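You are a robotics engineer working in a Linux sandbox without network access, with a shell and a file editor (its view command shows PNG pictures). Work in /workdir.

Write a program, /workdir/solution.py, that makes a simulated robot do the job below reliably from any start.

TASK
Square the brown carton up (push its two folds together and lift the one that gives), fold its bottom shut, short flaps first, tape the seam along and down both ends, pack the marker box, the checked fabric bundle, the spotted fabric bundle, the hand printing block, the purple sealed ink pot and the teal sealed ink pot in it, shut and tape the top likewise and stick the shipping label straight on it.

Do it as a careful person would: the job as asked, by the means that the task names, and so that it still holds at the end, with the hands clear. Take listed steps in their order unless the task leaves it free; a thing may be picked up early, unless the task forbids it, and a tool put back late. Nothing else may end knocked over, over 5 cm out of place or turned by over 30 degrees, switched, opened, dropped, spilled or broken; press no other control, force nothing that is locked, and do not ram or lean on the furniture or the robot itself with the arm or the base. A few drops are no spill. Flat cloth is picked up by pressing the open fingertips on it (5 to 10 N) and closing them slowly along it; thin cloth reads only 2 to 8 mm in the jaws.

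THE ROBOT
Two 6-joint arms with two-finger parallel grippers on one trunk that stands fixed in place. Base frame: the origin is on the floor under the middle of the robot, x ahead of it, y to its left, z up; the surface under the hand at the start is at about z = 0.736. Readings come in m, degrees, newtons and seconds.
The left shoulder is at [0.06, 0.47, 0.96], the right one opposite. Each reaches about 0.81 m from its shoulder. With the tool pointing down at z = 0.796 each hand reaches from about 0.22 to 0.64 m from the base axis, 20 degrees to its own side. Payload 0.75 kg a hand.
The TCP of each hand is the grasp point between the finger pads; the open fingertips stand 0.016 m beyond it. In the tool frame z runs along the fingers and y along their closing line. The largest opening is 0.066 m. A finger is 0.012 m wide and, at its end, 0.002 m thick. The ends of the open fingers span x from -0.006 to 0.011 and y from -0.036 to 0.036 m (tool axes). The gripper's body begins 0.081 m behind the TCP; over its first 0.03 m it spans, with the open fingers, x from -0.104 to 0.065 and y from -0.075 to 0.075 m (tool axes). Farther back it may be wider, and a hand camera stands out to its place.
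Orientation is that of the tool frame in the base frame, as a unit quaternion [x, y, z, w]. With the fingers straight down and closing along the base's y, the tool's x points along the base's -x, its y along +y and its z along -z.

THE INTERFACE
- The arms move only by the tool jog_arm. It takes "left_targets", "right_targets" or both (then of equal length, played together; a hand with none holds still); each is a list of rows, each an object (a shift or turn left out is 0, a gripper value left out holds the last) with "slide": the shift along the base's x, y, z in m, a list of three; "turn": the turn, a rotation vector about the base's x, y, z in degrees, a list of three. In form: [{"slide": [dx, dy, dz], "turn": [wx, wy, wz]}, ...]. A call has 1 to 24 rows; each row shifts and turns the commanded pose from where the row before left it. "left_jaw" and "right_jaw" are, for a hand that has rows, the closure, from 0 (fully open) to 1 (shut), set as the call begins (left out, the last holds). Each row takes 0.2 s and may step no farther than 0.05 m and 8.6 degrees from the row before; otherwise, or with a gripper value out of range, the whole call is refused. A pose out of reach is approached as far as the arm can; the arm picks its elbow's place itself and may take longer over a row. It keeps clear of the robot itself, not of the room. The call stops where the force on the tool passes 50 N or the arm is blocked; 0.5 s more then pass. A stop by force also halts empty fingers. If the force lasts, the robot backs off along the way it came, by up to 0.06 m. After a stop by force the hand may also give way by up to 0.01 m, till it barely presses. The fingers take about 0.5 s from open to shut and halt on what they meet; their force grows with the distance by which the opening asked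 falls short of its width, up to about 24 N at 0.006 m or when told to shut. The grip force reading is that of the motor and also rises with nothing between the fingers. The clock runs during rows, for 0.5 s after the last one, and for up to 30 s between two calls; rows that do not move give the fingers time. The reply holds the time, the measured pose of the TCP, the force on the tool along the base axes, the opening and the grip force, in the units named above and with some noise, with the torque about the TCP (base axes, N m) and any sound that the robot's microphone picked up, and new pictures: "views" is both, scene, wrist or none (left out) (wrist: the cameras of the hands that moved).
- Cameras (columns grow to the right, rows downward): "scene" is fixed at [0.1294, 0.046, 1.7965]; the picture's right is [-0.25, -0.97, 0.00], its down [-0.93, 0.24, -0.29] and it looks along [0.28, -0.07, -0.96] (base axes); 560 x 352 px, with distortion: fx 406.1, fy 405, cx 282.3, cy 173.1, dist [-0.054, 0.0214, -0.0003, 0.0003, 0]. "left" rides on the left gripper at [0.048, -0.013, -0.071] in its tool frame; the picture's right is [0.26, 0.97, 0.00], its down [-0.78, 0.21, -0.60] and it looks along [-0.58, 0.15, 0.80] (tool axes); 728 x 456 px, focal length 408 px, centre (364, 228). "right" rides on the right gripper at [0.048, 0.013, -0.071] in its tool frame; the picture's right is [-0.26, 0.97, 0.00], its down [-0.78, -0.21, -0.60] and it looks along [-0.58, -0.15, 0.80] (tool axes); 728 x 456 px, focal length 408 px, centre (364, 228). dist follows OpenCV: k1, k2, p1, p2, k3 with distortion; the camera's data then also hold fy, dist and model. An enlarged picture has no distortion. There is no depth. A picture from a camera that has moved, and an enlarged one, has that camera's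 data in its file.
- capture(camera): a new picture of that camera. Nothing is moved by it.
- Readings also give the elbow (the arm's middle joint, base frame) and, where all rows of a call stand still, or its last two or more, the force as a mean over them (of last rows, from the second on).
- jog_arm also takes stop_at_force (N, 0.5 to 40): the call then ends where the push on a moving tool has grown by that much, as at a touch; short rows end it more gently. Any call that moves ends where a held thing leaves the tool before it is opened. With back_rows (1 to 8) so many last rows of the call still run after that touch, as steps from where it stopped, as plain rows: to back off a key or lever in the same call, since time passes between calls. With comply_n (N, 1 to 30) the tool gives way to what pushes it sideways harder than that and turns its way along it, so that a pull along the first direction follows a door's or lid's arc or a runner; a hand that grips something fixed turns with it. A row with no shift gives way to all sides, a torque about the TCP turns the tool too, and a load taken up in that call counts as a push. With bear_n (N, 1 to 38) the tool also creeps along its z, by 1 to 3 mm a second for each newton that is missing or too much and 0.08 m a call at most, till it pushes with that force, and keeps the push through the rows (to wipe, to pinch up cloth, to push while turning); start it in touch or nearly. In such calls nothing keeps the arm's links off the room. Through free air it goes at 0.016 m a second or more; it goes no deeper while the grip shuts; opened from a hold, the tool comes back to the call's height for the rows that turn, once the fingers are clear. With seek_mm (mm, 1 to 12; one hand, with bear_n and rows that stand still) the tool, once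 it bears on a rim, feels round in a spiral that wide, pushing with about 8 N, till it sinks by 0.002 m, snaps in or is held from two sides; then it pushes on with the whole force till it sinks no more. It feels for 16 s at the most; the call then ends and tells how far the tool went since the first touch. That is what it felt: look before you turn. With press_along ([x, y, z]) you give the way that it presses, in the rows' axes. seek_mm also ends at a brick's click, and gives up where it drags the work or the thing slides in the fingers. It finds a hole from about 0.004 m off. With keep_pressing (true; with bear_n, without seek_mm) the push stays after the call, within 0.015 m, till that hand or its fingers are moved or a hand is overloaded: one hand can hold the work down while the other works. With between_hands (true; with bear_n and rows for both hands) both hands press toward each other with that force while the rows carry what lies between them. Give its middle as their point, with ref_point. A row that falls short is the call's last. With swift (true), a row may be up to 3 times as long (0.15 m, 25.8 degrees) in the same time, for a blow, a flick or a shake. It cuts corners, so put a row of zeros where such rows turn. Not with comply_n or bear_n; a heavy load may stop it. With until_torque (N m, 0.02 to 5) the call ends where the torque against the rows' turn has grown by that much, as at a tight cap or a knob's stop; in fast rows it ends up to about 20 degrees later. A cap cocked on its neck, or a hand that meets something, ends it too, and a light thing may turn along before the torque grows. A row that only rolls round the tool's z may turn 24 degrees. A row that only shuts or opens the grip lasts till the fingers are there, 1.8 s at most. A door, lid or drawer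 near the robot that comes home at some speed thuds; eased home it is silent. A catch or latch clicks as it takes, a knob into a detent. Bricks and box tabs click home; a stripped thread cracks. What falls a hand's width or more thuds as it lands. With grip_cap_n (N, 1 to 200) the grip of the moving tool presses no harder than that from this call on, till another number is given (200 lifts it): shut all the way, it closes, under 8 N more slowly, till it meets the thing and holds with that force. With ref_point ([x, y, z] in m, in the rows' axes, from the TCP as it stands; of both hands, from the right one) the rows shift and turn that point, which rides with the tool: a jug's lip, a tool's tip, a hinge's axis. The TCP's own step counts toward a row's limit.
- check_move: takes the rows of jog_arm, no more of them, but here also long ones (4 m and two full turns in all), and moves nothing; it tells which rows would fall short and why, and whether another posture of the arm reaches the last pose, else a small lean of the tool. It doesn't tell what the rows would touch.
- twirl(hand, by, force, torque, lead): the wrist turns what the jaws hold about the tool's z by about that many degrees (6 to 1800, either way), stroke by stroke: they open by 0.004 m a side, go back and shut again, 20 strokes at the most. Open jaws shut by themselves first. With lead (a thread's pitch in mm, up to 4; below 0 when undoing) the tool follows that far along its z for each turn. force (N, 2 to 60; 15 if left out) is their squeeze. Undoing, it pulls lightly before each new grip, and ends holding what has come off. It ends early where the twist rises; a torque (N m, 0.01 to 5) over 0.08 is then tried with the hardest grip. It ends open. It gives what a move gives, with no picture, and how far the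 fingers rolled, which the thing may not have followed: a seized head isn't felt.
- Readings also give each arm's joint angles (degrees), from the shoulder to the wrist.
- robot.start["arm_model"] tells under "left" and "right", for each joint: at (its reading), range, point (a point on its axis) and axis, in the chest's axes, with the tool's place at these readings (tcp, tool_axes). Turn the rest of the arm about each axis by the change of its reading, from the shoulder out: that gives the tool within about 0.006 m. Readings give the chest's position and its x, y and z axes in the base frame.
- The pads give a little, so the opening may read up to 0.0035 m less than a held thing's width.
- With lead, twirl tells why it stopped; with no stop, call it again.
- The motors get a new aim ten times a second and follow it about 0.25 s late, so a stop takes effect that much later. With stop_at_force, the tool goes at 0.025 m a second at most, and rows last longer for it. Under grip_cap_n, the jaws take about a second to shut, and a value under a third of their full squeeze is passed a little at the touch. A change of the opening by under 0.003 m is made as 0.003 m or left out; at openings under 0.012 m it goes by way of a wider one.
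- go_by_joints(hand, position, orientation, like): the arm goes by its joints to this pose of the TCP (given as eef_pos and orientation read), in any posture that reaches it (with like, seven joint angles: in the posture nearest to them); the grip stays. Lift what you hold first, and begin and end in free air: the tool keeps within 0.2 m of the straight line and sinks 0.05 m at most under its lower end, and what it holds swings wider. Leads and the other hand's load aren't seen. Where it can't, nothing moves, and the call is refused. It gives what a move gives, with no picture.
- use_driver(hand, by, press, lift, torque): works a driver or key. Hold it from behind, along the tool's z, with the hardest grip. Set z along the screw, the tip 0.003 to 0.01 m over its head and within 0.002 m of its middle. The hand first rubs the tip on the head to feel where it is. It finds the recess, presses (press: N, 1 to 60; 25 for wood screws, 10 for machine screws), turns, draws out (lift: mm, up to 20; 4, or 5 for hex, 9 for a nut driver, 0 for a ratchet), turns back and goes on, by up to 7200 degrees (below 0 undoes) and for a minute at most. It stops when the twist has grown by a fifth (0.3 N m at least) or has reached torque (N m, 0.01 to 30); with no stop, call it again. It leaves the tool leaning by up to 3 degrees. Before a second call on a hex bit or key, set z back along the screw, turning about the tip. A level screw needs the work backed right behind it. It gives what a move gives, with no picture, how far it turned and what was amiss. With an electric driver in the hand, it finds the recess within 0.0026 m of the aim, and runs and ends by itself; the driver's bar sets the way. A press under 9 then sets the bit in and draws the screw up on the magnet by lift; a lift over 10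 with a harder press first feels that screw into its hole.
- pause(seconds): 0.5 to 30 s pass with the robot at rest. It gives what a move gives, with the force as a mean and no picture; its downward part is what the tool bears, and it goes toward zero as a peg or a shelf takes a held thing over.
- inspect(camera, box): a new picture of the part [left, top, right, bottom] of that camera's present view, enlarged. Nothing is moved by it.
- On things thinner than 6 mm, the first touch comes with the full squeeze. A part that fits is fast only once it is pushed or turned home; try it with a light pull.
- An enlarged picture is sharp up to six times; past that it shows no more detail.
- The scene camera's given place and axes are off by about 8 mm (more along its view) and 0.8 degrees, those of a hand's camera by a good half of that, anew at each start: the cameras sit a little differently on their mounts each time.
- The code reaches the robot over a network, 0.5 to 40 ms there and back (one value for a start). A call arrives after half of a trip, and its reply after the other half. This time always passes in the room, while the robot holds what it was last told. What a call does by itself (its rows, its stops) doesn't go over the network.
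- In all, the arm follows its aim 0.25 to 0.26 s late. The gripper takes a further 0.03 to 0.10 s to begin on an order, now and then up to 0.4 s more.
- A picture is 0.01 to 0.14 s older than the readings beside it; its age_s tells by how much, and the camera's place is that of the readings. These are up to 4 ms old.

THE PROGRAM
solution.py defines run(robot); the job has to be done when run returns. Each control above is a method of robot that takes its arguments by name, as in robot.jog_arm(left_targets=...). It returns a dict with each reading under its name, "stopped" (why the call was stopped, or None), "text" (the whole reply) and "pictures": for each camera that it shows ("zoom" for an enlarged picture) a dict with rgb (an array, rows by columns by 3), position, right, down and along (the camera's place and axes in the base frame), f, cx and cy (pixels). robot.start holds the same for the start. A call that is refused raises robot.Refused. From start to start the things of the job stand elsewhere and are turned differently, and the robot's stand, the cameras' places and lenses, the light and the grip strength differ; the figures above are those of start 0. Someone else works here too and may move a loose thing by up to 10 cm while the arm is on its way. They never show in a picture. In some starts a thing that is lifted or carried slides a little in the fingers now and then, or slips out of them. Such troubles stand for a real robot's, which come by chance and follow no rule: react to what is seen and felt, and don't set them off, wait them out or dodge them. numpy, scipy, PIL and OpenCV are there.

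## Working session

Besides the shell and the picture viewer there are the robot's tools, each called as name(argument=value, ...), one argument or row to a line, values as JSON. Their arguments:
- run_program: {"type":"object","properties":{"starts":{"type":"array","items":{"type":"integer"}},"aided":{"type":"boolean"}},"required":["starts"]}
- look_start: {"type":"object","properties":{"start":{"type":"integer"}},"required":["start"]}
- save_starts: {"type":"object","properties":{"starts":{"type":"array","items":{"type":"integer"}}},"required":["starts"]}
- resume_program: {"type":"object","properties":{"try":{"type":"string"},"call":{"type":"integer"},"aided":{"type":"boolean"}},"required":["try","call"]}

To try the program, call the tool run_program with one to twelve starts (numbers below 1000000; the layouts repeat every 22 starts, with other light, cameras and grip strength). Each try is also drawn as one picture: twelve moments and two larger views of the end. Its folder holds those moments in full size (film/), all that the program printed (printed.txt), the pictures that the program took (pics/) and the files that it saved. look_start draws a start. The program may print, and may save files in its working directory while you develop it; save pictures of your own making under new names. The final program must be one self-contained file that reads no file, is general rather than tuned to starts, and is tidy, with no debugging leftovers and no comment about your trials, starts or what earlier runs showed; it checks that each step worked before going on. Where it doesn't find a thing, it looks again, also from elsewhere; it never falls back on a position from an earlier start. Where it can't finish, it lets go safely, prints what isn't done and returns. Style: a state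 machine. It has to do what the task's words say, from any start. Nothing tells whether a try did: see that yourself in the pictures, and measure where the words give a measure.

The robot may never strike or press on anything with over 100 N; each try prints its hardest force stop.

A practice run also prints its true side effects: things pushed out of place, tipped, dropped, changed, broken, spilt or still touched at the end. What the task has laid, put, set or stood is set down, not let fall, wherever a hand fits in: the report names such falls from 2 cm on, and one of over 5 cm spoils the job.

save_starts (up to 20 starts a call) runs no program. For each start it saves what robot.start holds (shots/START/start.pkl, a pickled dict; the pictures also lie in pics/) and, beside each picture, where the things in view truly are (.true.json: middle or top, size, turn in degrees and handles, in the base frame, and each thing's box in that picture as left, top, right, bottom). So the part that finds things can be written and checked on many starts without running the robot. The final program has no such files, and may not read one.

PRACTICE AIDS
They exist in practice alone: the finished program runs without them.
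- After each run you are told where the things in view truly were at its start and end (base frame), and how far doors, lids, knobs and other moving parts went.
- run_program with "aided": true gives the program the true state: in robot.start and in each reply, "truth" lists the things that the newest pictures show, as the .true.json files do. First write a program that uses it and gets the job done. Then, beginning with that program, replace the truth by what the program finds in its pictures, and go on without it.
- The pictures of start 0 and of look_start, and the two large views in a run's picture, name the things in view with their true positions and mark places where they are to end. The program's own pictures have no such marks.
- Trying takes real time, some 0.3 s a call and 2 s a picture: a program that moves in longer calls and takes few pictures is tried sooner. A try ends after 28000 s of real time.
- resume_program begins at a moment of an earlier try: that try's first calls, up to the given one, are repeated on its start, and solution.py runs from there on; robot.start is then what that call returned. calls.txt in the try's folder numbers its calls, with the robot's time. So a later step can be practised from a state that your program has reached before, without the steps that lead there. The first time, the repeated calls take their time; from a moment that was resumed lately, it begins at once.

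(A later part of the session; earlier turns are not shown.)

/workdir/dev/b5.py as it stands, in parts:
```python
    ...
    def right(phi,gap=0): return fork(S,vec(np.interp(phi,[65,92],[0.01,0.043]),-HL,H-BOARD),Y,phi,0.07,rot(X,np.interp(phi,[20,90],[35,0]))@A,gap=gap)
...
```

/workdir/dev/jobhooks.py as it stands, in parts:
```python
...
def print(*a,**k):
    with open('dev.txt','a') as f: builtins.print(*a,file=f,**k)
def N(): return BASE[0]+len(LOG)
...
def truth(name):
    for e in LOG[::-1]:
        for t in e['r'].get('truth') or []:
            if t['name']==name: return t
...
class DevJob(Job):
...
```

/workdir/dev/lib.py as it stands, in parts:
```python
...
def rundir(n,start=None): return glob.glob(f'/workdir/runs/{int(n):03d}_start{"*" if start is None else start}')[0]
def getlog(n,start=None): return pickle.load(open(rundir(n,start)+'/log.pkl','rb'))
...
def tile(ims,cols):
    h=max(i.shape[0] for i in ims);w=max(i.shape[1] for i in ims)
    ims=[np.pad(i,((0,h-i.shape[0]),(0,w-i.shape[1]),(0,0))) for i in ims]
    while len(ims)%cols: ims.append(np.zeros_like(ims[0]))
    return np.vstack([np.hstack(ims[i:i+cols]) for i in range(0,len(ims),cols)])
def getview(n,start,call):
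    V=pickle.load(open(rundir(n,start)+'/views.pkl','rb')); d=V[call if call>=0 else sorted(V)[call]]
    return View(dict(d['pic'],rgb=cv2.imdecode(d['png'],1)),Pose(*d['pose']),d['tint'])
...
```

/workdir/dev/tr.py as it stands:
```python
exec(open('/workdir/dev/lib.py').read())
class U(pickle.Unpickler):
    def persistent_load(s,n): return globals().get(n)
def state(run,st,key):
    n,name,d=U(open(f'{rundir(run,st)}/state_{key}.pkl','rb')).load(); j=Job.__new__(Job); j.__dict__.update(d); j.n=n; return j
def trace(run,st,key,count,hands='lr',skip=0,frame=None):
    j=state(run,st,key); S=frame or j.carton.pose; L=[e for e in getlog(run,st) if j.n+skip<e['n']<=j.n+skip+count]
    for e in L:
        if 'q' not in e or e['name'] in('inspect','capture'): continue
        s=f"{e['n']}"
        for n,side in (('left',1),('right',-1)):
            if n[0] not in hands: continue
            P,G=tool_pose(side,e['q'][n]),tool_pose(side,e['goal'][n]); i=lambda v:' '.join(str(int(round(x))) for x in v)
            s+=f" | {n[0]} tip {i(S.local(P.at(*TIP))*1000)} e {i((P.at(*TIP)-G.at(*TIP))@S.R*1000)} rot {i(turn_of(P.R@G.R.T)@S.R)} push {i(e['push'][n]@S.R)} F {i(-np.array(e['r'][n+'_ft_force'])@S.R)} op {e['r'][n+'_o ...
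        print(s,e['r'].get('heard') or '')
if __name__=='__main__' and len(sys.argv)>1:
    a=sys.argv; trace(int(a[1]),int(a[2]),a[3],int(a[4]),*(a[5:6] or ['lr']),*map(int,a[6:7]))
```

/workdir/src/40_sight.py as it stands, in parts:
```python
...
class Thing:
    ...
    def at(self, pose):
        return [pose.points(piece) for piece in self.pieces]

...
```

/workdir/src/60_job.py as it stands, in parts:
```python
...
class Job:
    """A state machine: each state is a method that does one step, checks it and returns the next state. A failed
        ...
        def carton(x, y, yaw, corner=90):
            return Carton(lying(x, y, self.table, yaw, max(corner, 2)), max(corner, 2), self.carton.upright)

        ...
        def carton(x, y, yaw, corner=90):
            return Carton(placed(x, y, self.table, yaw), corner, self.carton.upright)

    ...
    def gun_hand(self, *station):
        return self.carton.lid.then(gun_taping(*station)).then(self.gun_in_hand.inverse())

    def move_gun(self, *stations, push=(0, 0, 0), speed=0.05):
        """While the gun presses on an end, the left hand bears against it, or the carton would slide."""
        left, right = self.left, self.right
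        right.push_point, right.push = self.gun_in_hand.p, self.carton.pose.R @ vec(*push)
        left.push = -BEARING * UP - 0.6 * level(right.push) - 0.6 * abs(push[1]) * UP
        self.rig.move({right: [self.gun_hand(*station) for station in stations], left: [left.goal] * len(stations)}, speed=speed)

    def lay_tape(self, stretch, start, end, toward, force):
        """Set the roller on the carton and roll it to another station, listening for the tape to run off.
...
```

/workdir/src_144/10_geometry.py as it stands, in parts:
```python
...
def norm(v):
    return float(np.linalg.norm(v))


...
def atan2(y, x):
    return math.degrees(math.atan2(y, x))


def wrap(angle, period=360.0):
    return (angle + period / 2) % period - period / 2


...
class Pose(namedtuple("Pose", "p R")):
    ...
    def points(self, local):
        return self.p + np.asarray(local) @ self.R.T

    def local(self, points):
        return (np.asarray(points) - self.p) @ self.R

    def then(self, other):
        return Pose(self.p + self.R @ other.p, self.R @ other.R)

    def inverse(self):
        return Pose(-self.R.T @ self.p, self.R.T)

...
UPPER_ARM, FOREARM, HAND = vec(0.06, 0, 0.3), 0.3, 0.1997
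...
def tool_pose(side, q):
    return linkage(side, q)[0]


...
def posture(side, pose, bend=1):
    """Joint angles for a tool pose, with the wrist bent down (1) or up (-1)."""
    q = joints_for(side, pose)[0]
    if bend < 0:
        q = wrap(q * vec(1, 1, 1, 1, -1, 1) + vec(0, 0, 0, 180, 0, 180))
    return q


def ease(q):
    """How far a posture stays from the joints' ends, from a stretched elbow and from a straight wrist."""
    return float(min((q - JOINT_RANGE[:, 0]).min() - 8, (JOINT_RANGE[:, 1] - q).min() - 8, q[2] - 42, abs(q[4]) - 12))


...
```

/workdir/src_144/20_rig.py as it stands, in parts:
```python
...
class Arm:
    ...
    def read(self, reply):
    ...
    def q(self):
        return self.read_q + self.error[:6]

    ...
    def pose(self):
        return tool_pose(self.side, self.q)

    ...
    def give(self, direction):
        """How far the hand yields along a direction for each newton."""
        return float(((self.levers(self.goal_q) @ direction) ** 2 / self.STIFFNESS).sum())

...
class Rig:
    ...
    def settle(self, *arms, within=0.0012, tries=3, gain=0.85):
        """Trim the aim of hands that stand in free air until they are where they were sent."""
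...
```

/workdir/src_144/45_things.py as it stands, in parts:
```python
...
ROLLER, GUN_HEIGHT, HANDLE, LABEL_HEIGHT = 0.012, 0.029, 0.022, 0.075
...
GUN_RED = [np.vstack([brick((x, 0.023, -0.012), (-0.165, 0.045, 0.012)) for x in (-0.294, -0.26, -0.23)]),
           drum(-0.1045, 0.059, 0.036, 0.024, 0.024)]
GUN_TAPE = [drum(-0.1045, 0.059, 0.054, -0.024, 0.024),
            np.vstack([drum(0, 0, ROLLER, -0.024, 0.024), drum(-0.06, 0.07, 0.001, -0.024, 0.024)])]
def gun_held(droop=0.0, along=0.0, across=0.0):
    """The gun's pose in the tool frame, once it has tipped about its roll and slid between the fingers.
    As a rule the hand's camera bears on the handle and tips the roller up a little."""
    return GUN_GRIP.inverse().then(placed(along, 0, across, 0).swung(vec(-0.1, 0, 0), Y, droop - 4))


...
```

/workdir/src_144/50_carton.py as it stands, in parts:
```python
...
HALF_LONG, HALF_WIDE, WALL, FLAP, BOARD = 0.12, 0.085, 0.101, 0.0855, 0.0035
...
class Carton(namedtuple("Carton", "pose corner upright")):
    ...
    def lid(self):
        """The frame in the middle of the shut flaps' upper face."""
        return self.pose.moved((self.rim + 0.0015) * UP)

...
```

View /workdir/tmp/m.png

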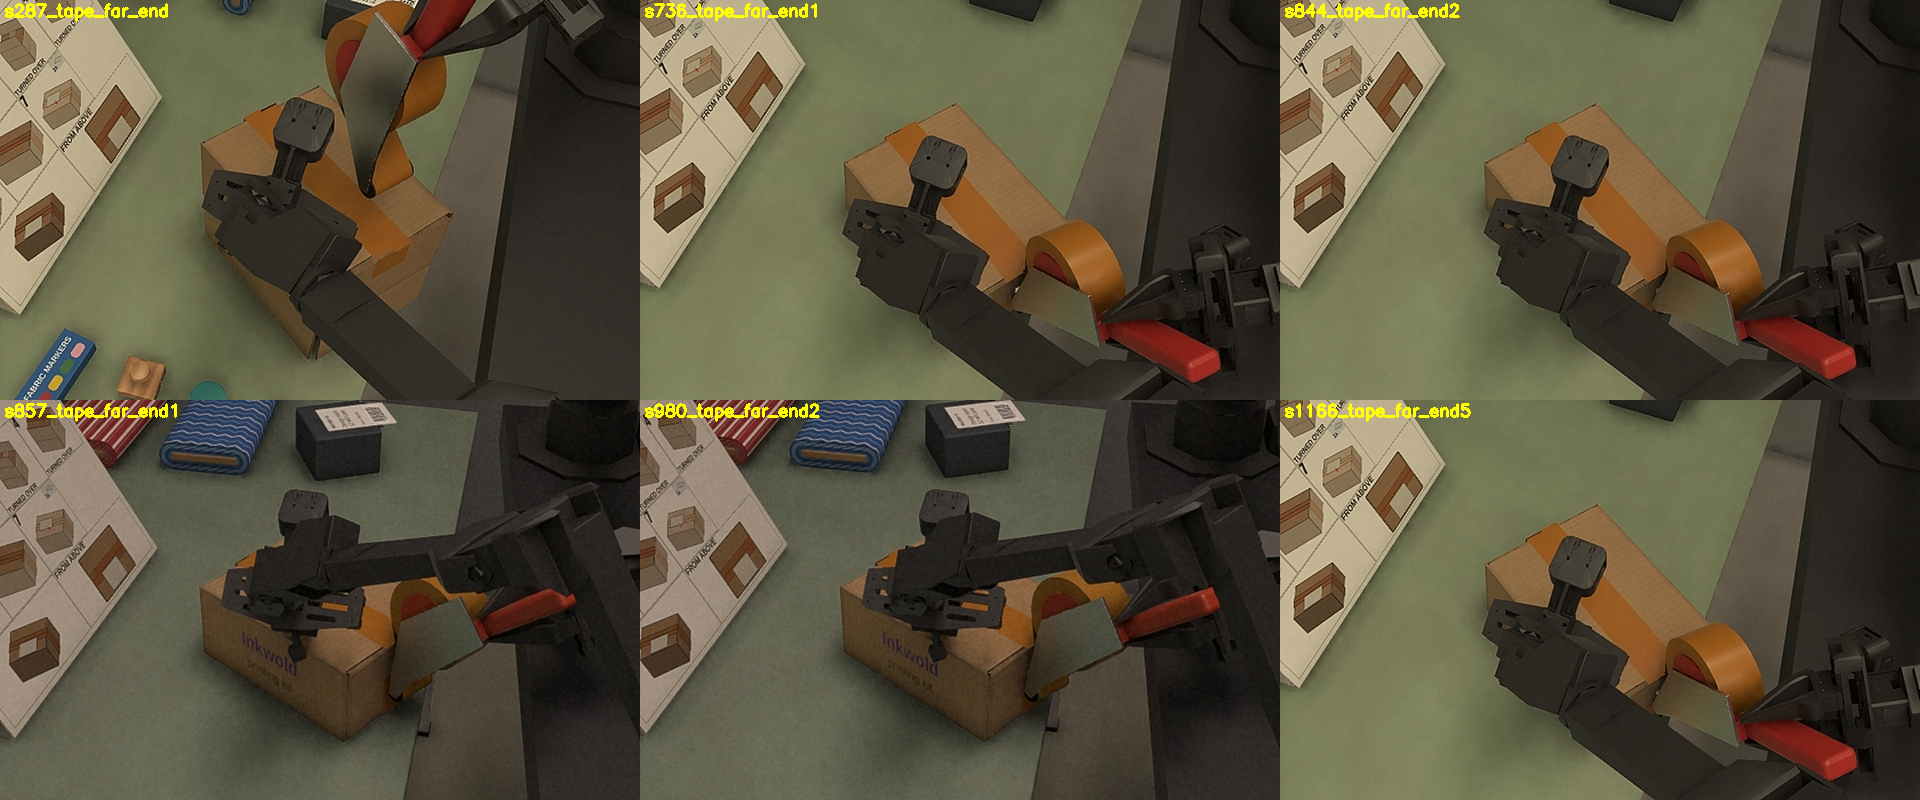

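```bash
cd /workdir && grep -n "^HALF_LONG\|HALF_LONG,.*=" src/*.py; cat > tmp/g5.py <<'EOF'
exec(open('/workdir/dev/cv.py').read())
j=state(144,1005,'tape_far_end1')
for e in getlog(144,1005):
    if e['n']==730: print([t for t in e['r']['truth'] if 'gun' in t['name'] or 'tape' in t['name']]); print(e['r']['text'][:900])
for x in sys.argv[1:]:
    run,st,k=x.split('_'); run,st=int(run),int(st); k=k.strip('0')
    j=state(run,st,'tape_far_end'+k); print(x,'err',j.right.error[:6].round(1),'slip',(gun_held().inverse().then(j.gun_in_hand).p*1000).round())
    for e in getlog(run,st):
        if j.n-1<e['n']<=j.n+10 and e['name']=='jog_arm':
            G=tool_pose(-1,e['q']['right']).then(j.gun_in_hand); T={t['name']:t for t in e['r'].get('truth') or []}; g=T.get('red tape gun'); lid=j.carton.lid
            if not g or (norm(e['push']['right'])<1 and e['n']>j.n+2): continue
            i=lambda v:np.round(np.array(v)*1000).astype(int)
            P=G.points(np.vstack(GUN_RED+GUN_TAPE))[:,2]-lid.p[2]; f=lid.R.T@G.R[:,0]
            print('  ',e['n'],i(lid.local(G.p)),'N%.0f'%norm(e['push']['right']),'lean %.0f'%atan2(-f[1],-f[2]),'bel',i([P.min(),P.max()]),'true',i(np.array(g['foot_top_z'])-lid.p[2]),'dmid',i(lid.local(g['centre'])-lid.local(G.at(-0.1415,0.0505,-0.002))),'op',e['r']['right_opening'],e['r'].get('heard') or '')
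EOF
python3 tmp/g5.py 144_1005_1 144_1095_1 144_1002_1 144_1037_0
```

```text
src/50_carton.py:7:HALF_LONG, HALF_WIDE, WALL, FLAP, BOARD = 0.12, 0.085, 0.101, 0.0855, 0.0035
[{'name': 'red tape gun', 'centre': [0.241, 0.096, 0.943], 'size': [0.307, 0.125, 0.058], 'yaw': -41.0, 'tilt': 90, 'foot_top_z': [0.8, 1.087], 'handles': [[0.178, 0.152, 0.987]]}]
clock: 1081.2
left_eef_pos: [0.4236, 0.0353, 0.855]
left_orientation: [0.71, 0.612, -0.264, 0.227]
left_ft_force: [5.8, -4.5, 17.8]
left_ft_torque: [-0.23, 0.3, -0.08]
left_opening: 0.0
left_grip_force: 16.0
left_joint angles: [38.6, 38.1, 0.0, 82.5, 49.3, 48.1, -90.4]
left_elbow: [0.241, 0.3251, 1.1592]
right_eef_pos: [0.2253, 0.1171, 0.9455]
right_orientation: [0.661, 0.516, 0.511, 0.189]
right_ft_force: [-3.5, 24.9, -8.7]
right_ft_torque: [0.33, 0.55, -0.36]
right_opening: 0.023
right_grip_force: 23.6
right_joint angles: [90.9, 44.1, 0.0, 66.8, 108.1, -67.0, 45.4]
right_elbow: [0.0561, -0.2179, 1.1338]
left joints allow a turn about the tool's z of: [80.0, -260.0]
right joints allow a turn about the tool's z of: [130.0, -210.0]
chest position: [-0.0001, -0.0001, 0.9599]
chest axes: [[1.0, 0.0, 0.0002], [0.0, 1.0, 0.0], [-0.0002, 0.0, 1.0]]
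144_1005_1 err [ 1.9  0.3 -0.5 -4.6 -0.7 -2.3] slip [3. 0. 4.]
   724 [  2 112  14] N6 lean 14 bel [  2 310] true [ -5 323] dmid [-5  0 -4] op 0.022 
   725 [ -2 143  -5] N0 lean 51 bel [-17 215] true [-26 265] dmid [-5 -1 -4] op 0.022 
   726 [ -3 148 -20] N0 lean 54 bel [-32 190] true [-41 241] dmid [-5 -1 -4] op 0.022 
   730 [  1 128 -12] N5 lean 56 bel [-24 189] true [-42 245] dmid [-7  0 -8] op 0.023 
   731 [  2 124 -10] N6 lean 57 bel [-23 189] true [-44 246] dmid [-7  0 -8] op 0.0232 
   732 [  2 118 -11] N7 lean 57 bel [-23 188] true [-51 246] dmid [-10   1 -10] op 0.0241 
   733 [ -1 116 -18] N7 lean 57 bel [-31 181] true [-59 239] dmid [-10   2 -11] op 0.0243 
   734 [  1 116 -28] N7 lean 57 bel [-40 171] true [-68 229] dmid [-10   1 -11] op 0.0243 
144_1095_1 err [-0.6 -0.   0.5  1.2 -0.8 -2. ] slip [-1.  0. -3.]
   845 [  0 116  13] N6 lean 14 bel [  1 309] true [ -3 326] dmid [-7  0 -1] op 0.022 
   846 [ -1 143  -3] N0 lean 51 bel [-15 219] true [-20 271] dmid [-7  0  0] op 0.022 
   847 [ -1 148 -18] N0 lean 54 bel [-30 192] true [-35 247] dmid [-7 -1  0] op 0.022 
   851 [  0 123 -17] N5 lean 56 bel [-29 184] true [-51 246] dmid [-8 -1 -7] op 0.0239 
   852 [  0 120 -16] N6 lean 57 bel [-28 184] true [-53 246] dmid [-8 -1 -7] op 0.0239 
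   853 [  1 117 -15] N7 lean 57 bel [-27 184] true [-54 248] dmid [-8 -1 -8] op 0.0247 
   854 [ -1 115 -23] N7 lean 57 bel [-36 174] true [-65 238] dmid [-9 -1 -8] op 0.0251 
   855 [ -2 114 -31] N7 lean 57 bel [-44 166] true [-74 230] dmid [ -9   0 -10] op 0.0251 
144_1002_1 err [-0.7  0.   0.1  0.6  2.1  0.9] slip [-1.  0.  2.]
   709 [  0 119   8] N6 lean 13 bel [ -4 305] true [ -4 323] dmid [-1 -2  3] op 0.0219 
   710 [ -2 144  -4] N0 lean 51 bel [-16 217] true [-19 272] dmid [-3 -1  2] op 0.0219 
   711 [ -1 148 -19] N0 lean 54 bel [-31 191] true [-33 247] dmid [-2 -1  2] op 0.0219 
   713 [  0 134 -18] N5 lean 56 bel [-31 184] true [-35 243] dmid [-2  0  2] op 0.0219 rip
   714 [ -1 134 -25] N5 lean 56 bel [-38 178] true [-42 237] dmid [-3 -1  2] op 0.0219 rip
   715 [ -2 134 -35] N5 lean 56 bel [-47 168] true [-51 227] dmid [-2 -1  2] op 0.0219 
   716 [ -1 134 -43] N5 lean 55 bel [-55 161] true [-59 220] dmid [-3  0  1] op 0.0219 rip
   717 [ -1 136 -43] N2 lean 39 bel [-55 214] true [-59 260] dmid [-2 -1  2] op 0.0219 snap
144_1037_0 err [-2.3 -0.5  0.5  5.8  0.1 -2.8] slip [ 3.  0. -7.]
   386 [  1 119  12] N6 lean 14 bel [ -1 308] true [ -2 330] dmid [-10   0   3] op 0.0224 rip
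   387 [  1 143   0] N0 lean 51 bel [-12 221] true [ -9 273] dmid [-13   1   3] op 0.0224 
   388 [  0 147 -15] N0 lean 54 bel [-28 194] true [-24 248] dmid [-13   2   3] op 0.0224 
   391 [ -1 143 -15] N5 lean 55 bel [-27 191] true [-24 246] dmid [-12   1   3] op 0.0224 rip
   392 [ -1 143 -21] N5 lean 55 bel [-33 185] true [-31 240] dmid [-12   1   2] op 0.0224 
   393 [ -2 143 -31] N5 lean 55 bel [-43 175] true [-41 230] dmid [-12   1   3] op 0.0224 rip
   394 [ -2 143 -40] N5 lean 55 bel [-52 167] true [-50 222] dmid [-13   1   2] op 0.0224 
   395 [  0 145 -39] N2 lean 38 bel [-51 221] true [-51 265] dmid [-12   1   3] op 0.0224 snap
```

```bash
cd /workdir; grep -n "JOINT_RANGE =" -A2 src/10_geometry.py; grep -n "^def ease" -A6 src/10_geometry.py; sed -n '/^class Arm/,/^class Rig/p' src/20_rig.py; cat > tmp/k.py <<'EOF'
exec(open('/workdir/dev/cv.py').read())
for st,k in ((1005,''),(1005,'1'),(1095,'1'),(41,'1'),(1047,'')):
    j=state(144,st,'tape_far_end'+k); print(st,k,j.carton.pose.p.round(3),round(j.carton.pose.yaw))
    for lean in (55,62,70,78,86):
        P=j.gun_hand(0.1355,-0.041,lean); q=posture(-1,P,-1); tail=P.then(j.gun_in_hand).at(-0.294,0.034,0)
        print('  ',lean,q.round(),'ease %.0f'%ease(q),'wrist',P.at(0,0,-HAND).round(3),'tail',tail.round(3))
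EOF
python3 tmp/k.py
```

```text
162:JOINT_RANGE = np.array([[-175, 175], [-104, 70], [2, 178], [-175, 175], [-105, 126], [-175, 175]], float)
163-UPPER_ARM, FOREARM, HAND = vec(0.06, 0, 0.3), 0.3, 0.1997
164-READY, FOLDED = vec(-15, -32, 112, 0, 100, -15), vec(-5, -80, 165, 0, 30, -15)
224:def ease(q):
225-    """How far a posture stays from the joints' ends, from a stretched elbow and from a straight wrist."""
226-    return float(min((q - JOINT_RANGE[:, 0]).min() - 8, (JOINT_RANGE[:, 1] - q).min() - 8, q[2] - 42, abs(q[4]) - 12))
227-
228-
229-def weight_torques(side, q):
230-    """The torques (N m) with which the arm's own weight loads its joints."""
class Arm:
    """One arm: its readings, corrected to true poses, and what it has been told."""

    SAG = vec(0, 0.22, -0.17, 0, 0, 0), vec(0, 0.146, 0.162, 0.69, 0.16, 0.66)
    FRICTION = vec(0.1, 0.2, 0.16, 0.1, 0.2, 0.19), vec(0, 0.083, 0.079, 0.2, 0.064, 0)
    STIFFNESS = vec(73, 220, 260, 57, 100, 9.5)

    def __init__(self, name, side):
        self.name, self.side = name, side
        self.error = np.zeros(12)
        self.push_point, self.jaw, self.parked = TIP, WIDE, READY
        self.reading = self.read_q = self.opening = self.tint = self.table = None
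        self.aim = self.goal_q = self.push = self.twist = self.trim = self.strain = self.driven = None

    def read(self, reply):
        name = self.name
        self.reading = Pose(np.array(reply[name + "_eef_pos"], float),
                            Rotation.from_quat(reply[name + "_orientation"]).as_matrix())
        coarse = np.delete(reply[name + "_joint angles"], 2)
        fine = joints_for(self.side, self.reading, coarse)[0]
        self.read_q = fine if abs(coarse[4]) > 8 else np.r_[fine[:3], coarse[3:]]
        self.opening = reply[name + "_opening"]

    @property
    def q(self):
        return self.read_q + self.error[:6]

    @property
    def pose(self):
        return tool_pose(self.side, self.q)

    @property
    def goal(self):
        return tool_pose(self.side, self.goal_q)

    @property
    def holds(self):
        return self.jaw == SHUT and self.opening > 0.0012

    def rest(self):
        """Take note that the robot now aims at the pose where the arm stands."""
        self.aim, self.goal_q = self.reading, self.q
        self.strain = np.zeros(6)
        self.relax()

    def relax(self, push=(0, 0, 0)):
        """From the next move on, press with nothing but the given force."""
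        self.push, self.twist, self.trim, self.driven = vec(*push), np.zeros(3), np.zeros(6), np.zeros(6)

    def correct(self, gain):
        """Trim the aim by what the joints now miss their goal."""
        miss = self.goal_q - self.q
        wanting = np.abs(miss) > vec(0.06, 0.08, 0.08, 0.25, 0.2, 0.4)
        self.trim = np.clip(self.trim + gain * miss * wanting, -3, 3)
        self.driven = np.where(wanting, np.sign(miss), self.driven)

    def levers(self, q):
        tool, axes, points = linkage(self.side, q)
        return np.cross(axes, tool.at(*self.push_point) - points)

    def lag(self):
        return self.goal.at(*self.push_point) - self.pose.at(*self.push_point)

    def give(self, direction):
        """How far the hand yields along a direction for each newton."""
        return float(((self.levers(self.goal_q) @ direction) ** 2 / self.STIFFNESS).sum())

    def aims(self, track):
        """The poses to command so that the joints follow a track in spite of sag, friction and the push wanted."""
        torques = self.levers(track[-1]) @ self.push + linkage(self.side, track[-1])[1] @ self.twist
        strains = np.linspace(self.strain, self.trim + np.degrees(torques / self.STIFFNESS), len(track) + 1)
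        aims = []
        for q, strain in zip(track, strains[1:]):
            self.driven = np.clip(self.driven + (q - self.goal_q) / 0.1, -1, 1)
            self.goal_q, self.strain = q, strain
            load = weight_torques(self.side, q)
            lead = (self.FRICTION[0] + self.FRICTION[1] * np.abs(load)) * self.driven - self.SAG[0] - self.SAG[1] * load
            aims.append(tool_pose(self.side, q - self.error[:6] + lead + strain))
        return aims

    def row_to(self, aim):
        row = {"slide": (aim.p - self.aim.p).tolist(), "turn": turn_of(aim.R @ self.aim.R.T).tolist()}
        self.aim = aim
        return row


def steps_between(a, b, slide, turn):
    return math.ceil(max(norm(b.p - a.p) / slide, norm(turn_of(b.R @ a.R.T)) / turn, 1e-9))


def subdivided(paths, slide, turn):
    """Paths of equal length, given from their starts, in steps that are small enough and keep time."""
    steps = {arm: [] for arm in paths}
    for leg in range(1, len(next(iter(paths.values())))):
        count = max(steps_between(path[leg - 1], path[leg], slide, turn) for path in paths.values())
        for arm, path in paths.items():
            steps[arm] += [path[leg - 1].toward(path[leg], step / count) for step in range(1, count + 1)]
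    return steps


def evened(tracks, most=7):
    """Joint tracks of equal length, given from their starts, with more steps where a joint would turn fast."""
    jumps = np.max([np.abs(np.diff(track, axis=0)).max(1) for track in tracks.values()], axis=0)
    return {arm: [q for a, b, jump in zip(track, track[1:], jumps) for q in np.linspace(a, b, int(jump / most) + 2)[1:]]
            for arm, track in tracks.items()}


class Rig:
1005  [ 0.412 -0.051  0.736] 52
   55 [ 94.  36.  71. 105. -68.  40.] ease 26 wrist [0.028 0.04  1.081] tail [0.13  0.167 1.079]
   62 [ 95.  41.  67. 101. -72.  38.] ease 21 wrist [0.01  0.054 1.052] tail [0.112 0.181 1.051]
   70 [ 97.  47.  63.  97. -76.  35.] ease 15 wrist [-0.007  0.067  1.016] tail [0.095 0.194 1.015]
   78 [ 98.  53.  60.  93. -80.  31.] ease 9 wrist [-0.02   0.077  0.978] tail [0.083 0.204 0.977]
   86 [ 99.  59.  56.  89. -83.  28.] ease 3 wrist [-0.028  0.083  0.937] tail [0.075 0.21  0.937]
1005 1 [ 0.412 -0.037  0.736] 51
   55 [ 93.  47.  68. 102. -67.  48.] ease 15 wrist [0.03  0.062 1.   ] tail [0.133 0.185 0.997]
   62 [ 95.  53.  62. 100. -71.  44.] ease 9 wrist [0.012 0.076 0.971] tail [0.116 0.199 0.969]
   70 [ 97.  60.  54.  97. -76.  39.] ease 2 wrist [-0.005  0.089  0.935] tail [0.1   0.212 0.933]
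   78 [ 98.  68.  46.  93. -80.  33.] ease -6 wrist [-0.017  0.099  0.896] tail [0.087 0.222 0.895]
   86 [ 98.  76.  36.  90. -83.  26.] ease -14 wrist [-0.025  0.106  0.855] tail [0.079 0.229 0.855]
1095 1 [ 0.419 -0.046  0.733] 52
   55 [ 93.  44.  72. 102. -66.  50.] ease 18 wrist [0.035 0.051 0.998] tail [0.137 0.172 0.994]
   62 [ 95.  50.  67. 100. -71.  46.] ease 12 wrist [0.017 0.065 0.969] tail [0.119 0.186 0.966]
   70 [ 96.  57.  60.  97. -76.  42.] ease 5 wrist [0.    0.078 0.933] tail [0.102 0.199 0.93 ]
   78 [ 97.  65.  53.  93. -80.  37.] ease -3 wrist [-0.012  0.088  0.894] tail [0.09  0.208 0.892]
   86 [ 98.  73.  45.  89. -83.  31.] ease -11 wrist [-0.021  0.094  0.853] tail [0.082 0.215 0.852]
41 1 [ 0.409 -0.037  0.743] 50
   55 [ 93.  49.  61. 104. -69.  44.] ease 13 wrist [0.033 0.077 1.007] tail [0.138 0.195 1.004]
   62 [ 95.  56.  54. 102. -74.  40.] ease 6 wrist [0.015 0.092 0.978] tail [0.121 0.21  0.976]
   70 [ 96.  64.  45.  98. -78.  34.] ease -2 wrist [-0.001  0.106  0.942] tail [0.105 0.223 0.94 ]
   78 [ 97.  73.  35.  95. -82.  26.] ease -11 wrist [-0.013  0.116  0.903] tail [0.093 0.234 0.902]
   86 [ 98.  88.  12.  91. -84.  12.] ease -30 wrist [-0.021  0.123  0.862] tail [0.085 0.24  0.862]
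1047  [ 0.454 -0.081  0.743] 46
   55 [ 87.  41.  60. 111. -74.  33.] ease 18 wrist [0.087 0.066 1.093] tail [0.197 0.166 1.086]
   62 [ 89.  46.  55. 106. -78.  30.] ease 13 wrist [0.071 0.082 1.064] tail [0.181 0.182 1.058]
   70 [ 91.  53.  51. 102. -82.  27.] ease 9 wrist [0.055 0.097 1.027] tail [0.165 0.196 1.023]
   78 [ 92.  59.  46.  97. -85.  23.] ease 3 wrist [0.043 0.108 0.987] tail [0.154 0.207 0.984]
   86 [ 92.  66.  41.  92. -87.  19.] ease -4 wrist [0.035 0.115 0.945] tail [0.146 0.214 0.944]
```

```bash
cd /workdir && cat > tmp/g6.py <<'EOF'
exec(open('/workdir/dev/cv.py').read())
import re
rows=[]
for r in sys.argv[1:]:
 for d in sorted(glob.glob('/workdir/runs/%s_start*'%r)):
  run,st=map(int,d.split('/')[-1].split('_start')); L=getlog(run,st); reds=re.findall(r'red (0\.\d+)',open(d+'/dev.txt').read())
  for f in sorted(glob.glob(d+'/state_tape_far_end*.pkl'))[:1]:
    j=state(run,st,f.split('state_')[1][:-4]); lid=j.carton.lid; near=[]; far=[]
    for e in L:
        if j.n-70<e['n']<=j.n+14 and e['name']=='jog_arm':
            p=e['push']['right']@lid.R; y=lid.local(tool_pose(-1,e['q']['right']).at(*j.gun_in_hand.p))[1]
            a=j.right; a.goal_q=e['goal']['right']; a.push_point=j.gun_in_hand.p
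            F=abs(p[1])+(abs(y)-0.1355)/a.give(lid.R[:,1])
            rec=(F,e['r']['right_opening'],'rip' in (e['r'].get('heard') or ''),e['r']['right_grip_force'])
            if p[1]>4: near.append(rec)
            if p[1]<-4: far.append(rec)
    s=lambda R:' '.join(f"{F:.1f}{'r' if r else ''}" for F,o,r,g in R[:7])+f" op {R[0][1]*1e4-219:.0f}-{R[-1][1]*1e4-219:.0f}"
    if far: rows.append((far[0][0],f"{run} {st:4} g {np.mean([x[3] for x in far]):.1f} red {reds[:1]} far {s(far)} | near {s(near)}"))
for r in sorted(rows): print(r[1])
EOF
python3 tmp/g6.py 135 136 144
```

```text
144 1095 g 22.9 red ['0.22'] far 3.0 3.4 4.4 4.4r 4.3 4.3r 4.3 op 17-36 | near 3.5 3.7 3.7 4.6r 4.3 4.3 4.3r op 1-20
144 1005 g 23.3 red ['0.27'] far 3.7 4.3 4.5 4.4 4.2r 4.2 4.1 op 11-31 | near 4.0 4.4r 3.9 3.7 3.8 4.4r op 4-17
135   38 g 23.2 red ['0.28'] far 3.8 4.4 4.4r 4.4 4.3 4.3 4.9 op 10-23 | near 4.3r 4.1 4.0 4.0 4.5r op 4-10
136   43 g 26.1 red ['0.32'] far 4.0 4.6 4.8r 4.5 4.5 4.5 5.2 op 4-26 | near 4.6r 4.0r 3.9 3.9r op 4-8
135   27 g 33.0 red ['0.26'] far 4.1r 3.9 3.8 3.8r op 4-4 | near 4.6r 4.2 4.1 4.1r op 1-4
136   46 g 32.9 red ['0.3'] far 4.2r 4.1 4.1 4.0 4.9r op 4-7 | near 4.5r 4.2 4.2 4.2r op 1-4
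135   39 g 32.2 red ['0.45'] far 4.2 4.8r 4.9r 4.9 4.8r op 0-0 | near 4.5r 4.1 4.1r 4.0 op 0-2
135   32 g 33.0 red ['0.23'] far 4.3r 4.2 4.1 4.1r op 2-4 | near 4.7r 4.2 4.2 4.1r op 2-6
135   28 g 33.0 red ['0.35'] far 4.5r 4.5r 4.4 4.4 op 1-1 | near 4.7r 4.6 4.6r 4.6 op 1-1
136   51 g 33.1 red ['0.23'] far 4.6r 4.6 4.5 4.5r op 0--1 | near 4.8r 4.7 4.7 4.7r op 0--1
144 1062 g 29.9 red ['0.28'] far 4.7r 4.7r 4.7 4.7 op -1--1 | near 4.8r 4.8 4.7r 4.5r op -1--1
136   49 g 30.4 red ['0.42'] far 4.7r 4.8 4.8 4.8r op -1--1 | near 4.9r 4.9 4.8r 4.9 op -1--1
136   50 g 32.9 red ['0.49'] far 4.7r 4.6 4.5 4.6r op -1-2 | near 4.6r 4.4 4.3 4.3r op -1-2
144   41 g 32.1 red ['0.33'] far 4.7r 4.7r 4.7 4.7 op 0-0 | near 4.8r 4.7 4.6r 4.6 op 0-0
144 1002 g 20.9 red ['0.36'] far 4.8r 4.7 4.8 4.8r op 2-0 | near 4.8r 4.8 4.8 4.8r op 0-0
135   33 g 33.0 red ['0.35'] far 4.8r 4.7 4.7 4.7r op -1--1 | near 4.9r 4.7 4.7 4.7r op -1--1
135   34 g 33.0 red ['0.28'] far 4.9r 4.8 4.7 4.7r op 2-2 | near 4.8r 4.7r 4.7 4.7r op -1--1
136   41 g 32.0 red ['0.33'] far 4.9r 4.9 4.8 4.8r op 0-0 | near 4.8r 4.7 4.6r 4.6 op 0-0
144   52 g 33.0 red ['0.27'] far 4.9r 4.7 4.7 4.7r op 1-1 | near 4.3r 4.3 4.2r 4.2 op 1-1
136   44 g 33.1 red ['0.38'] far 4.9r 4.7 4.7 4.7r op 1-1 | near 4.7r 4.6 4.6 4.5r op 1-1
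136   52 g 33.1 red ['0.28'] far 4.9r 4.9r 4.9 4.9r op 1-1 | near 4.2r 4.1 4.0 3.9r op 1-1
136   42 g 33.3 red ['0.26'] far 4.9r 4.8 4.7r 4.8 op 1--1 | near 4.8r 4.4 4.4 4.4r op -1--1
144 1090 g 33.1 red ['0.25'] far 5.2r 5.2 5.2 5.2r op 0-0 | near 4.8r 4.7r 4.8 4.7r op 0-0
135   30 g 24.9 red ['0.29'] far 5.2r 5.2 5.1 5.1r op 1-1 | near 4.7r 4.6r 4.6 4.6r op 0-0
144 1043 g 27.8 red ['0.24'] far 5.4r 5.2 5.2 5.2r op 3--1 | near 4.5r 4.3 4.3r 4.3 op -1--1
136   48 g 25.9 red ['0.47'] far 5.8r 5.9 5.9r 5.9 op 4-4 | near 3.1r 3.2 3.2 3.2 4.2r op 10-10
135   36 g 23.9 red ['0.45'] far 5.8r 5.8 5.8r 5.8 op 7-7 | near 3.4r 3.4r 3.4 3.4r op 9-9
135   26 g 32.9 red ['0.45'] far 5.8r 5.9 5.8r 5.9 op 4-4 | near 3.3r 3.2 3.3 3.2 4.3r op 7-7
144 1052 g 32.8 red ['0.47'] far 6.0r 6.0r 6.1 6.1r op 2-2 | near 3.7r 3.7 3.7 3.7r op 4-4
136   47 g 22.8 red ['0.44'] far 6.0r 6.1 6.1r 6.1 op 7-7 | near 3.2 4.1r 4.2 4.1 4.2r op 9-9
136   45 g 27.2 red ['0.43'] far 6.1r 6.1 6.1r 6.1 op 5-5 | near 3.3r 3.4 3.3r 3.4r op 9-9
144 1037 g 30.1 red ['0.48'] far 6.2r 6.2 6.2r 6.2 op 5-5 | near 3.1r 3.1r 3.1 3.1 op 5-5
144 1015 g 29.8 red ['0.41'] far 6.4r 6.4 6.4r 6.4 op 4-4 | near 3.2r 3.2 3.2 3.2r op 7-7
144 1047 g 32.2 red ['0.18'] far 6.9r 6.9 6.9r 6.8 op 7-6 | near 3.1r 3.2 3.1 3.2 4.2r op 9-7
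```

```bash
cd /workdir && grep -n "tape_far_end" runs/144_start1095/dev.txt | head -4; cat dev/mk.sh; cat > dev/x_far.py <<'EOF'
_mg=Job.move_gun
def _move_gun(self,*st,**k):
    _mg(self,*st,**k); r=self.right; lid=self.carton.lid; g=truth('red tape gun'); G=r.pose.then(self.gun_in_hand); c=truth('brown carton')
    print('  ',N(),np.round(np.array(st[-1])*(1000,1000,1)),'N%.0f'%norm(r.push),(lid.local(G.p)*1000).round(),'foot %.0f'%((g['foot_top_z'][0]-lid.p[2])*1000+12),'skew %.0f'%wrap(g['yaw']-lid.yaw,90),g['tilt'],'op %.1f'%(r.opening*1000),'c',(lid.local(c['centre'])*1000).round()[:2],self.rig.reply.get('heard') or '')
DevJob.move_gun=_move_gun
def far(self):
    wall = HALF_LONG + BOARD + ROLLER
    self.move_gun((0.11, 0.02, 14), (wall + 0.004, 0.02, 25), (wall + 0.004, 0, LEAN-3))
    self.lay_tape("far end", (wall, -0.015, LEAN), (wall, -0.041, LEAN), -Y, 5)
    self.move_gun((wall, -0.038, 38), push=-2 * Y)
    self.move_gun((wall + 0.015, -0.04, 30), (wall + 0.015, 0.03, 25))
    self.move_gun((0.08, 0.1, 14), speed=0.1)
    return self.put_gun_back
DevJob.far=far
EOF
dev/mk.sh "LEAN=66; RESUME=[('144_start1005','tape_far_end1','far'),('144_start1095','tape_far_end1','far')]; STOP='REVIEW put_gun_back'" x_far.py
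```

```text
47:== 312 tape_far_end t=456 k=0.66
179:== 845 tape_far_end1 t=1276 k=0.55
181:tape_far_end: the tape did not run onto the far end
200:== 971 tape_far_end2 t=1461 k=0.55
#!/bin/bash
# mk.sh 'python config lines' [extra files]
cd /workdir/dev; c="$1"; shift; (cat ../src/*.py jobhooks.py "$@"; echo; echo "$c") > ../solution.py; python3 -m py_compile ../solution.py
```

resume_program(
  try="144_start1005",
  call=724,
  aided=true,
)

```text
start 1005: the program ran to its end; ended at 1220 s after 96 calls; force stops 0; side effects: none; picture: runs/145_start1005/film.png
truly, at the start (base frame, m): brown carton middle [0.468, 0.003, 0.737], turned -96.0 degrees; marker box middle [0.664, 0.209, 0.745], turned -100.0 degrees; brown carton inside top [0.423, 0.007, 0.823], turned -96.0 degrees; checked fabric bundle middle [0.417, 0.299, 0.751], turned -91.0 degrees; spotted fabric bundle middle [0.561, 0.285, 0.751], turned -91.0 degrees; hand printing block middle [0.561, 0.184, 0.756], turned -88.0 degrees; sealed ink pot middle [0.382, 0.202, 0.755], turned -76.0 degrees; sealed ink pot middle [0.472, 0.193, 0.755], turned -76.0 degrees; shipping label middle [0.41, -0.534, 0.81], turned -96.0 degrees; brown carton front bottom flap middle [0.374, 0.012, 0.737], turned to 0.0 degrees (shut 90.0, open 0.0); brown carton back bottom flap middle [0.358, -0.157, 0.747], turned to 0.0 degrees (shut 90.0, open 0.0); brown carton left bottom flap middle [0.382, 0.046, 0.744], turned to 0.0 degrees (shut 90.0, open 0.0); brown carton left wall middle [0.471, 0.038, 0.744], turned to 2.0 degrees (shut 90.0, open 0.0); brown carton back wall middle [0.451, -0.166, 0.747], turned to 178.0 degrees (shut 90.0, open 0.0); brown carton left top flap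 middle [0.561, 0.029, 0.744], turned to 0.0 degrees (shut 90.0, open 0.0); brown carton front top flap middle [0.561, -0.007, 0.737], turned to 0.0 degrees (shut 90.0, open 0.0)
truly, at the end (base frame, m): brown carton middle [0.464, 0.032, 0.787], turned -37.0 degrees; shipping label middle [0.391, -0.079, 0.84], turned -127.0 degrees; label feeder middle [0.436, -0.537, 0.772], turned -96.0 degrees; red tape gun middle [0.469, -0.388, 0.764], turned -4.0 degrees
truly, parts that move: brown carton front bottom flap turns from 90 (shut) to 0 (open) degrees: 0 at the start, -4.1 to 90.3 on the way, 90 at the end; brown carton back bottom flap turns from 90 (shut) to 0 (open) degrees: 0 at the start, -8.8 to 90.3 on the way, 90 at the end; brown carton left bottom flap turns from 90 (shut) to 0 (open) degrees: 0 at the start, 0 to 90.5 on the way, 89.7 at the end; brown carton left wall turns from 90 (shut) to 0 (open) degrees: 2 at the start, 2 to 134.6 on the way, 89.1 at the end; brown carton back wall turns from 90 (shut) to 0 (open) degrees: 178 at the start, 45.4 to 178 on the way, 90.9 at the end; brown carton left top flap turns from 90 (shut) to 0 (open) degrees: 0 at the start, -1.1 to 92.6 on the way, 89.9 at the end; brown carton front top flap turns from 90 (shut) to 0 (open) degrees: 0 at the start, -9.5 to 90.3 on the way, 90.2 at the end; brown carton back top flap turns from 90 (shut) to 0 (open) degrees: 0 at the start, -1.3 to 90.3 on the way, 90.2 at the end
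```

```bash
cd /workdir; cat $(ls -d runs/* | tail -1)/dev.txt
```

```text
('144_start1005', 'tape_far_end1', 'far')
== 724 far t=1072 k=0.58
   726 [140.   0.  63.] N0 [ -3. 141.  -6.] foot -14 skew -1 89 op 22.0 c [88.  0.] 
   727 [145. -15.  66.] N0 [ -3. 146. -22.] foot -29 skew -1 89 op 22.0 c [88.  0.] 
   729 [136. -15.  66.] N5 [ -0. 133. -17.] foot -31 skew -2 90 op 22.5 c [88.  0.] rip
   730 [136. -24.  66.] N5 [ -1. 132. -26.] foot -41 skew -3 90 op 22.7 c [88.  0.] 
   731 [136. -32.  66.] N5 [ -1. 131. -34.] foot -50 skew -3 90 op 22.7 c [88.  0.] 
   732 [136. -41.  66.] N5 [ -3. 130. -42.] foot -59 skew -4 90 op 22.9 c [88.  0.] 
   733 [136. -41.  66.] N6 [ -1. 127. -41.] foot -63 skew -6 90 op 23.2 c [88.  0.] 
   734 [136. -41.  66.] N7 [  1. 122. -40.] foot -68 skew -8 91 op 23.9 c [88.  0.] 
   735 [136. -41.  66.] N8 [  2. 118. -40.] foot -72 skew -10 91 op 24.7 c [88.  0.] 
   far end rips 1 snaps 0 calls 9 [  2. 118. -40.]
   736 [136. -38.  38.] N2 [  2. 121. -37.] foot -60 skew -7 88 op 24.5 c [88.  0.] snap
   737 [151.  30.  25.] N0 [ -2. 149.  27.] foot 12 skew 3 90 op 23.9 c [88.  0.] 
   738 [ 80. 100.  14.] N0 [-1. 73. 97.] foot 87 skew 2 90 op 22.5 c [88.  0.] 
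== 738 put_gun_back1 t=1094 k=0.58
== 754 check_tape1 t=1126 k=0.58
      card 0.95 hid 0.00 table 0.015   755  seen [ 0.409 -0.032] 53 th 90/None err [-1. -1.  3.] 0.5 t90 
      contrast 0.40 0.54
      contrast 0.68 0.70
      contrast 0.13 0.13
== 759 take_label t=1134 k=0.58
      card 0.95 hid 0.00 table 0.016   760  seen [ 0.41  -0.033] 52 th 90/None err [-0. -2.  3.] 0.2 t90 
      site off 7 1
    shippi scene [-4.  2.] 1 hand [-4.  2.] 0 sh 1.00
    lh [ 1.9 -3.6  0.2]
== 776 lay_label t=1156 k=0.58
    cc [ 0.  -0.7 -0. ]
    lh [4.4 2.1 0.3]
== 785 press_label t=1170 k=0.58
== 816 check_label t=1219 k=0.58
      card 0.81 hid 0.00 table 0.016   817  seen [ 0.412 -0.04 ] 53 th 90/None err [ 0. -2.  3.] -0.1 t90 
   819 done [-4.  0. -2.] 0 0 [-2. -2.] op 0.0101 e [-2.  1. -1.]
       
end 820
```

```bash
cd /workdir && grep -n "check_tape" -A5 runs/144_start1005/dev.txt runs/144_start1002/dev.txt runs/144_start1095/dev.txt | grep "==.*check_tape\|contrast" | cut -c1-80; python3 - <<'EOF'
exec(open('/workdir/dev/cv.py').read())
import re
ims=[]
for run,st in ((145,1005),(144,1005),(144,1002),(144,1095)):
    V=pickle.load(open(rundir(run,st)+'/views.pkl','rb'))
    n=int(re.findall(r'== (\d+) check_tape',open(rundir(run,st)+'/dev.txt').read())[0])
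    for k in sorted(V):
        if n<k<n+6 and V[k]['cam']!='zoom': ims.append(cv2.resize(getview(run,st,k).rgb,(480,300),interpolation=cv2.INTER_AREA))
out(tile(ims,4))
EOF
```

```text
runs/144_start1005/dev.txt:44:== 302 check_tape t=446 k=0.68
runs/144_start1005/dev.txt-46-      contrast 0.46 0.57
runs/144_start1005/dev.txt-47-      contrast 0.86 0.88
runs/144_start1005/dev.txt-48-      contrast 0.12 0.12
runs/144_start1002/dev.txt:43:== 296 check_tape t=439 k=0.77
runs/144_start1002/dev.txt-45-      contrast 0.14 0.37
runs/144_start1002/dev.txt-46-      contrast 0.55 0.58
runs/144_start1002/dev.txt-47-      contrast 0.12 0.12
runs/144_start1002/dev.txt:143:== 735 check_tape1 t=1086 k=0.62
runs/144_start1002/dev.txt-145-      contrast 0.11 0.32
runs/144_start1002/dev.txt-146-      contrast 0.44 0.46
runs/144_start1002/dev.txt-147-      contrast 0.16 0.16
runs/144_start1095/dev.txt:51:== 344 check_tape t=510 k=0.66
runs/144_start1095/dev.txt-53-      contrast 0.66 0.71
runs/144_start1095/dev.txt-54-      contrast 0.95 0.97
runs/144_start1095/dev.txt-55-      contrast 0.13 0.13
```

View /workdir/tmp/m.png

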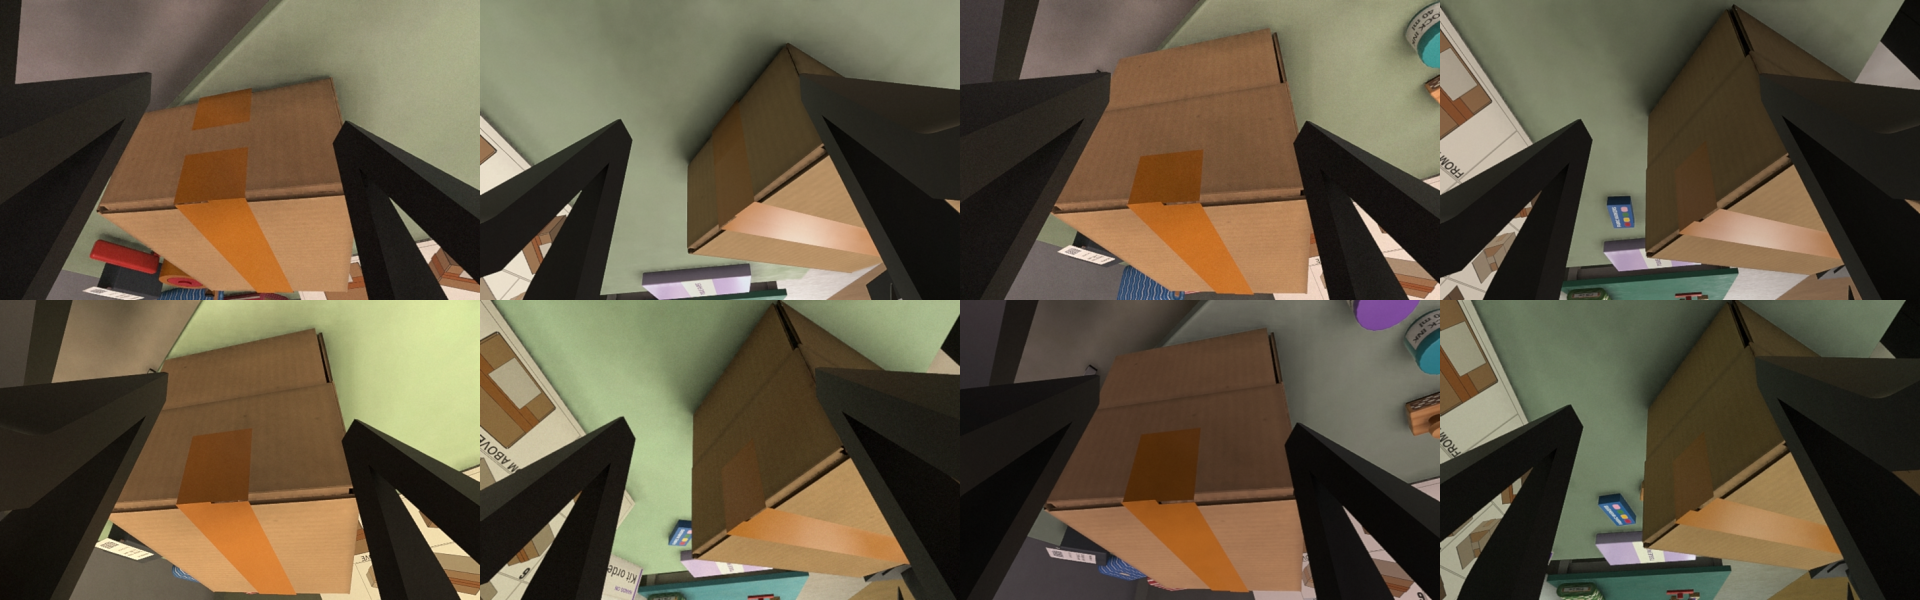

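```bash
cd /workdir && cat >> dev/x_far.py <<'EOF'
def tap(self):
    wall = HALF_LONG + BOARD + ROLLER
    self.move_gun((0.11, 0.02, 14), (wall + 0.004, 0.02, 25), (wall + 0.004, 0, LEAN-3))
    for z in (-0.012,-0.036):
        self.move_gun((wall+0.009,z,LEAN)); self.rig.settle(self.right,within=0.002,gain=0.7)
        for F in (3,4,5,6):
            self.move_gun((wall,z,LEAN),push=-F*Y,speed=0.2)
            if self.rig.sounds.pop('rip',0): break
            self.move_gun((wall+0.009,z,LEAN))
DevJob.tap=tap
def creep(self):
    wall = HALF_LONG + BOARD + ROLLER
    self.move_gun((0.11, 0.02, 14), (wall + 0.004, 0.02, 25), (wall + 0.004, 0, LEAN-3))
    for z in (-0.012,-0.036):
        self.move_gun((wall+0.009,z,LEAN)); self.rig.settle(self.right,within=0.002,gain=0.7)
        for F in (1,2,3,4,5,6,7):
            self.move_gun((wall,z,LEAN),push=-F*Y,speed=0.02)
            if self.rig.sounds.pop('rip',0): break
DevJob.creep=creep
EOF
dev/mk.sh "LEAN=55; RESUME=('144_start1005','tape_far_end1','tap'); STOP='REVIEW put_gun_back1'" x_far.py
```

```text
(no output)
```

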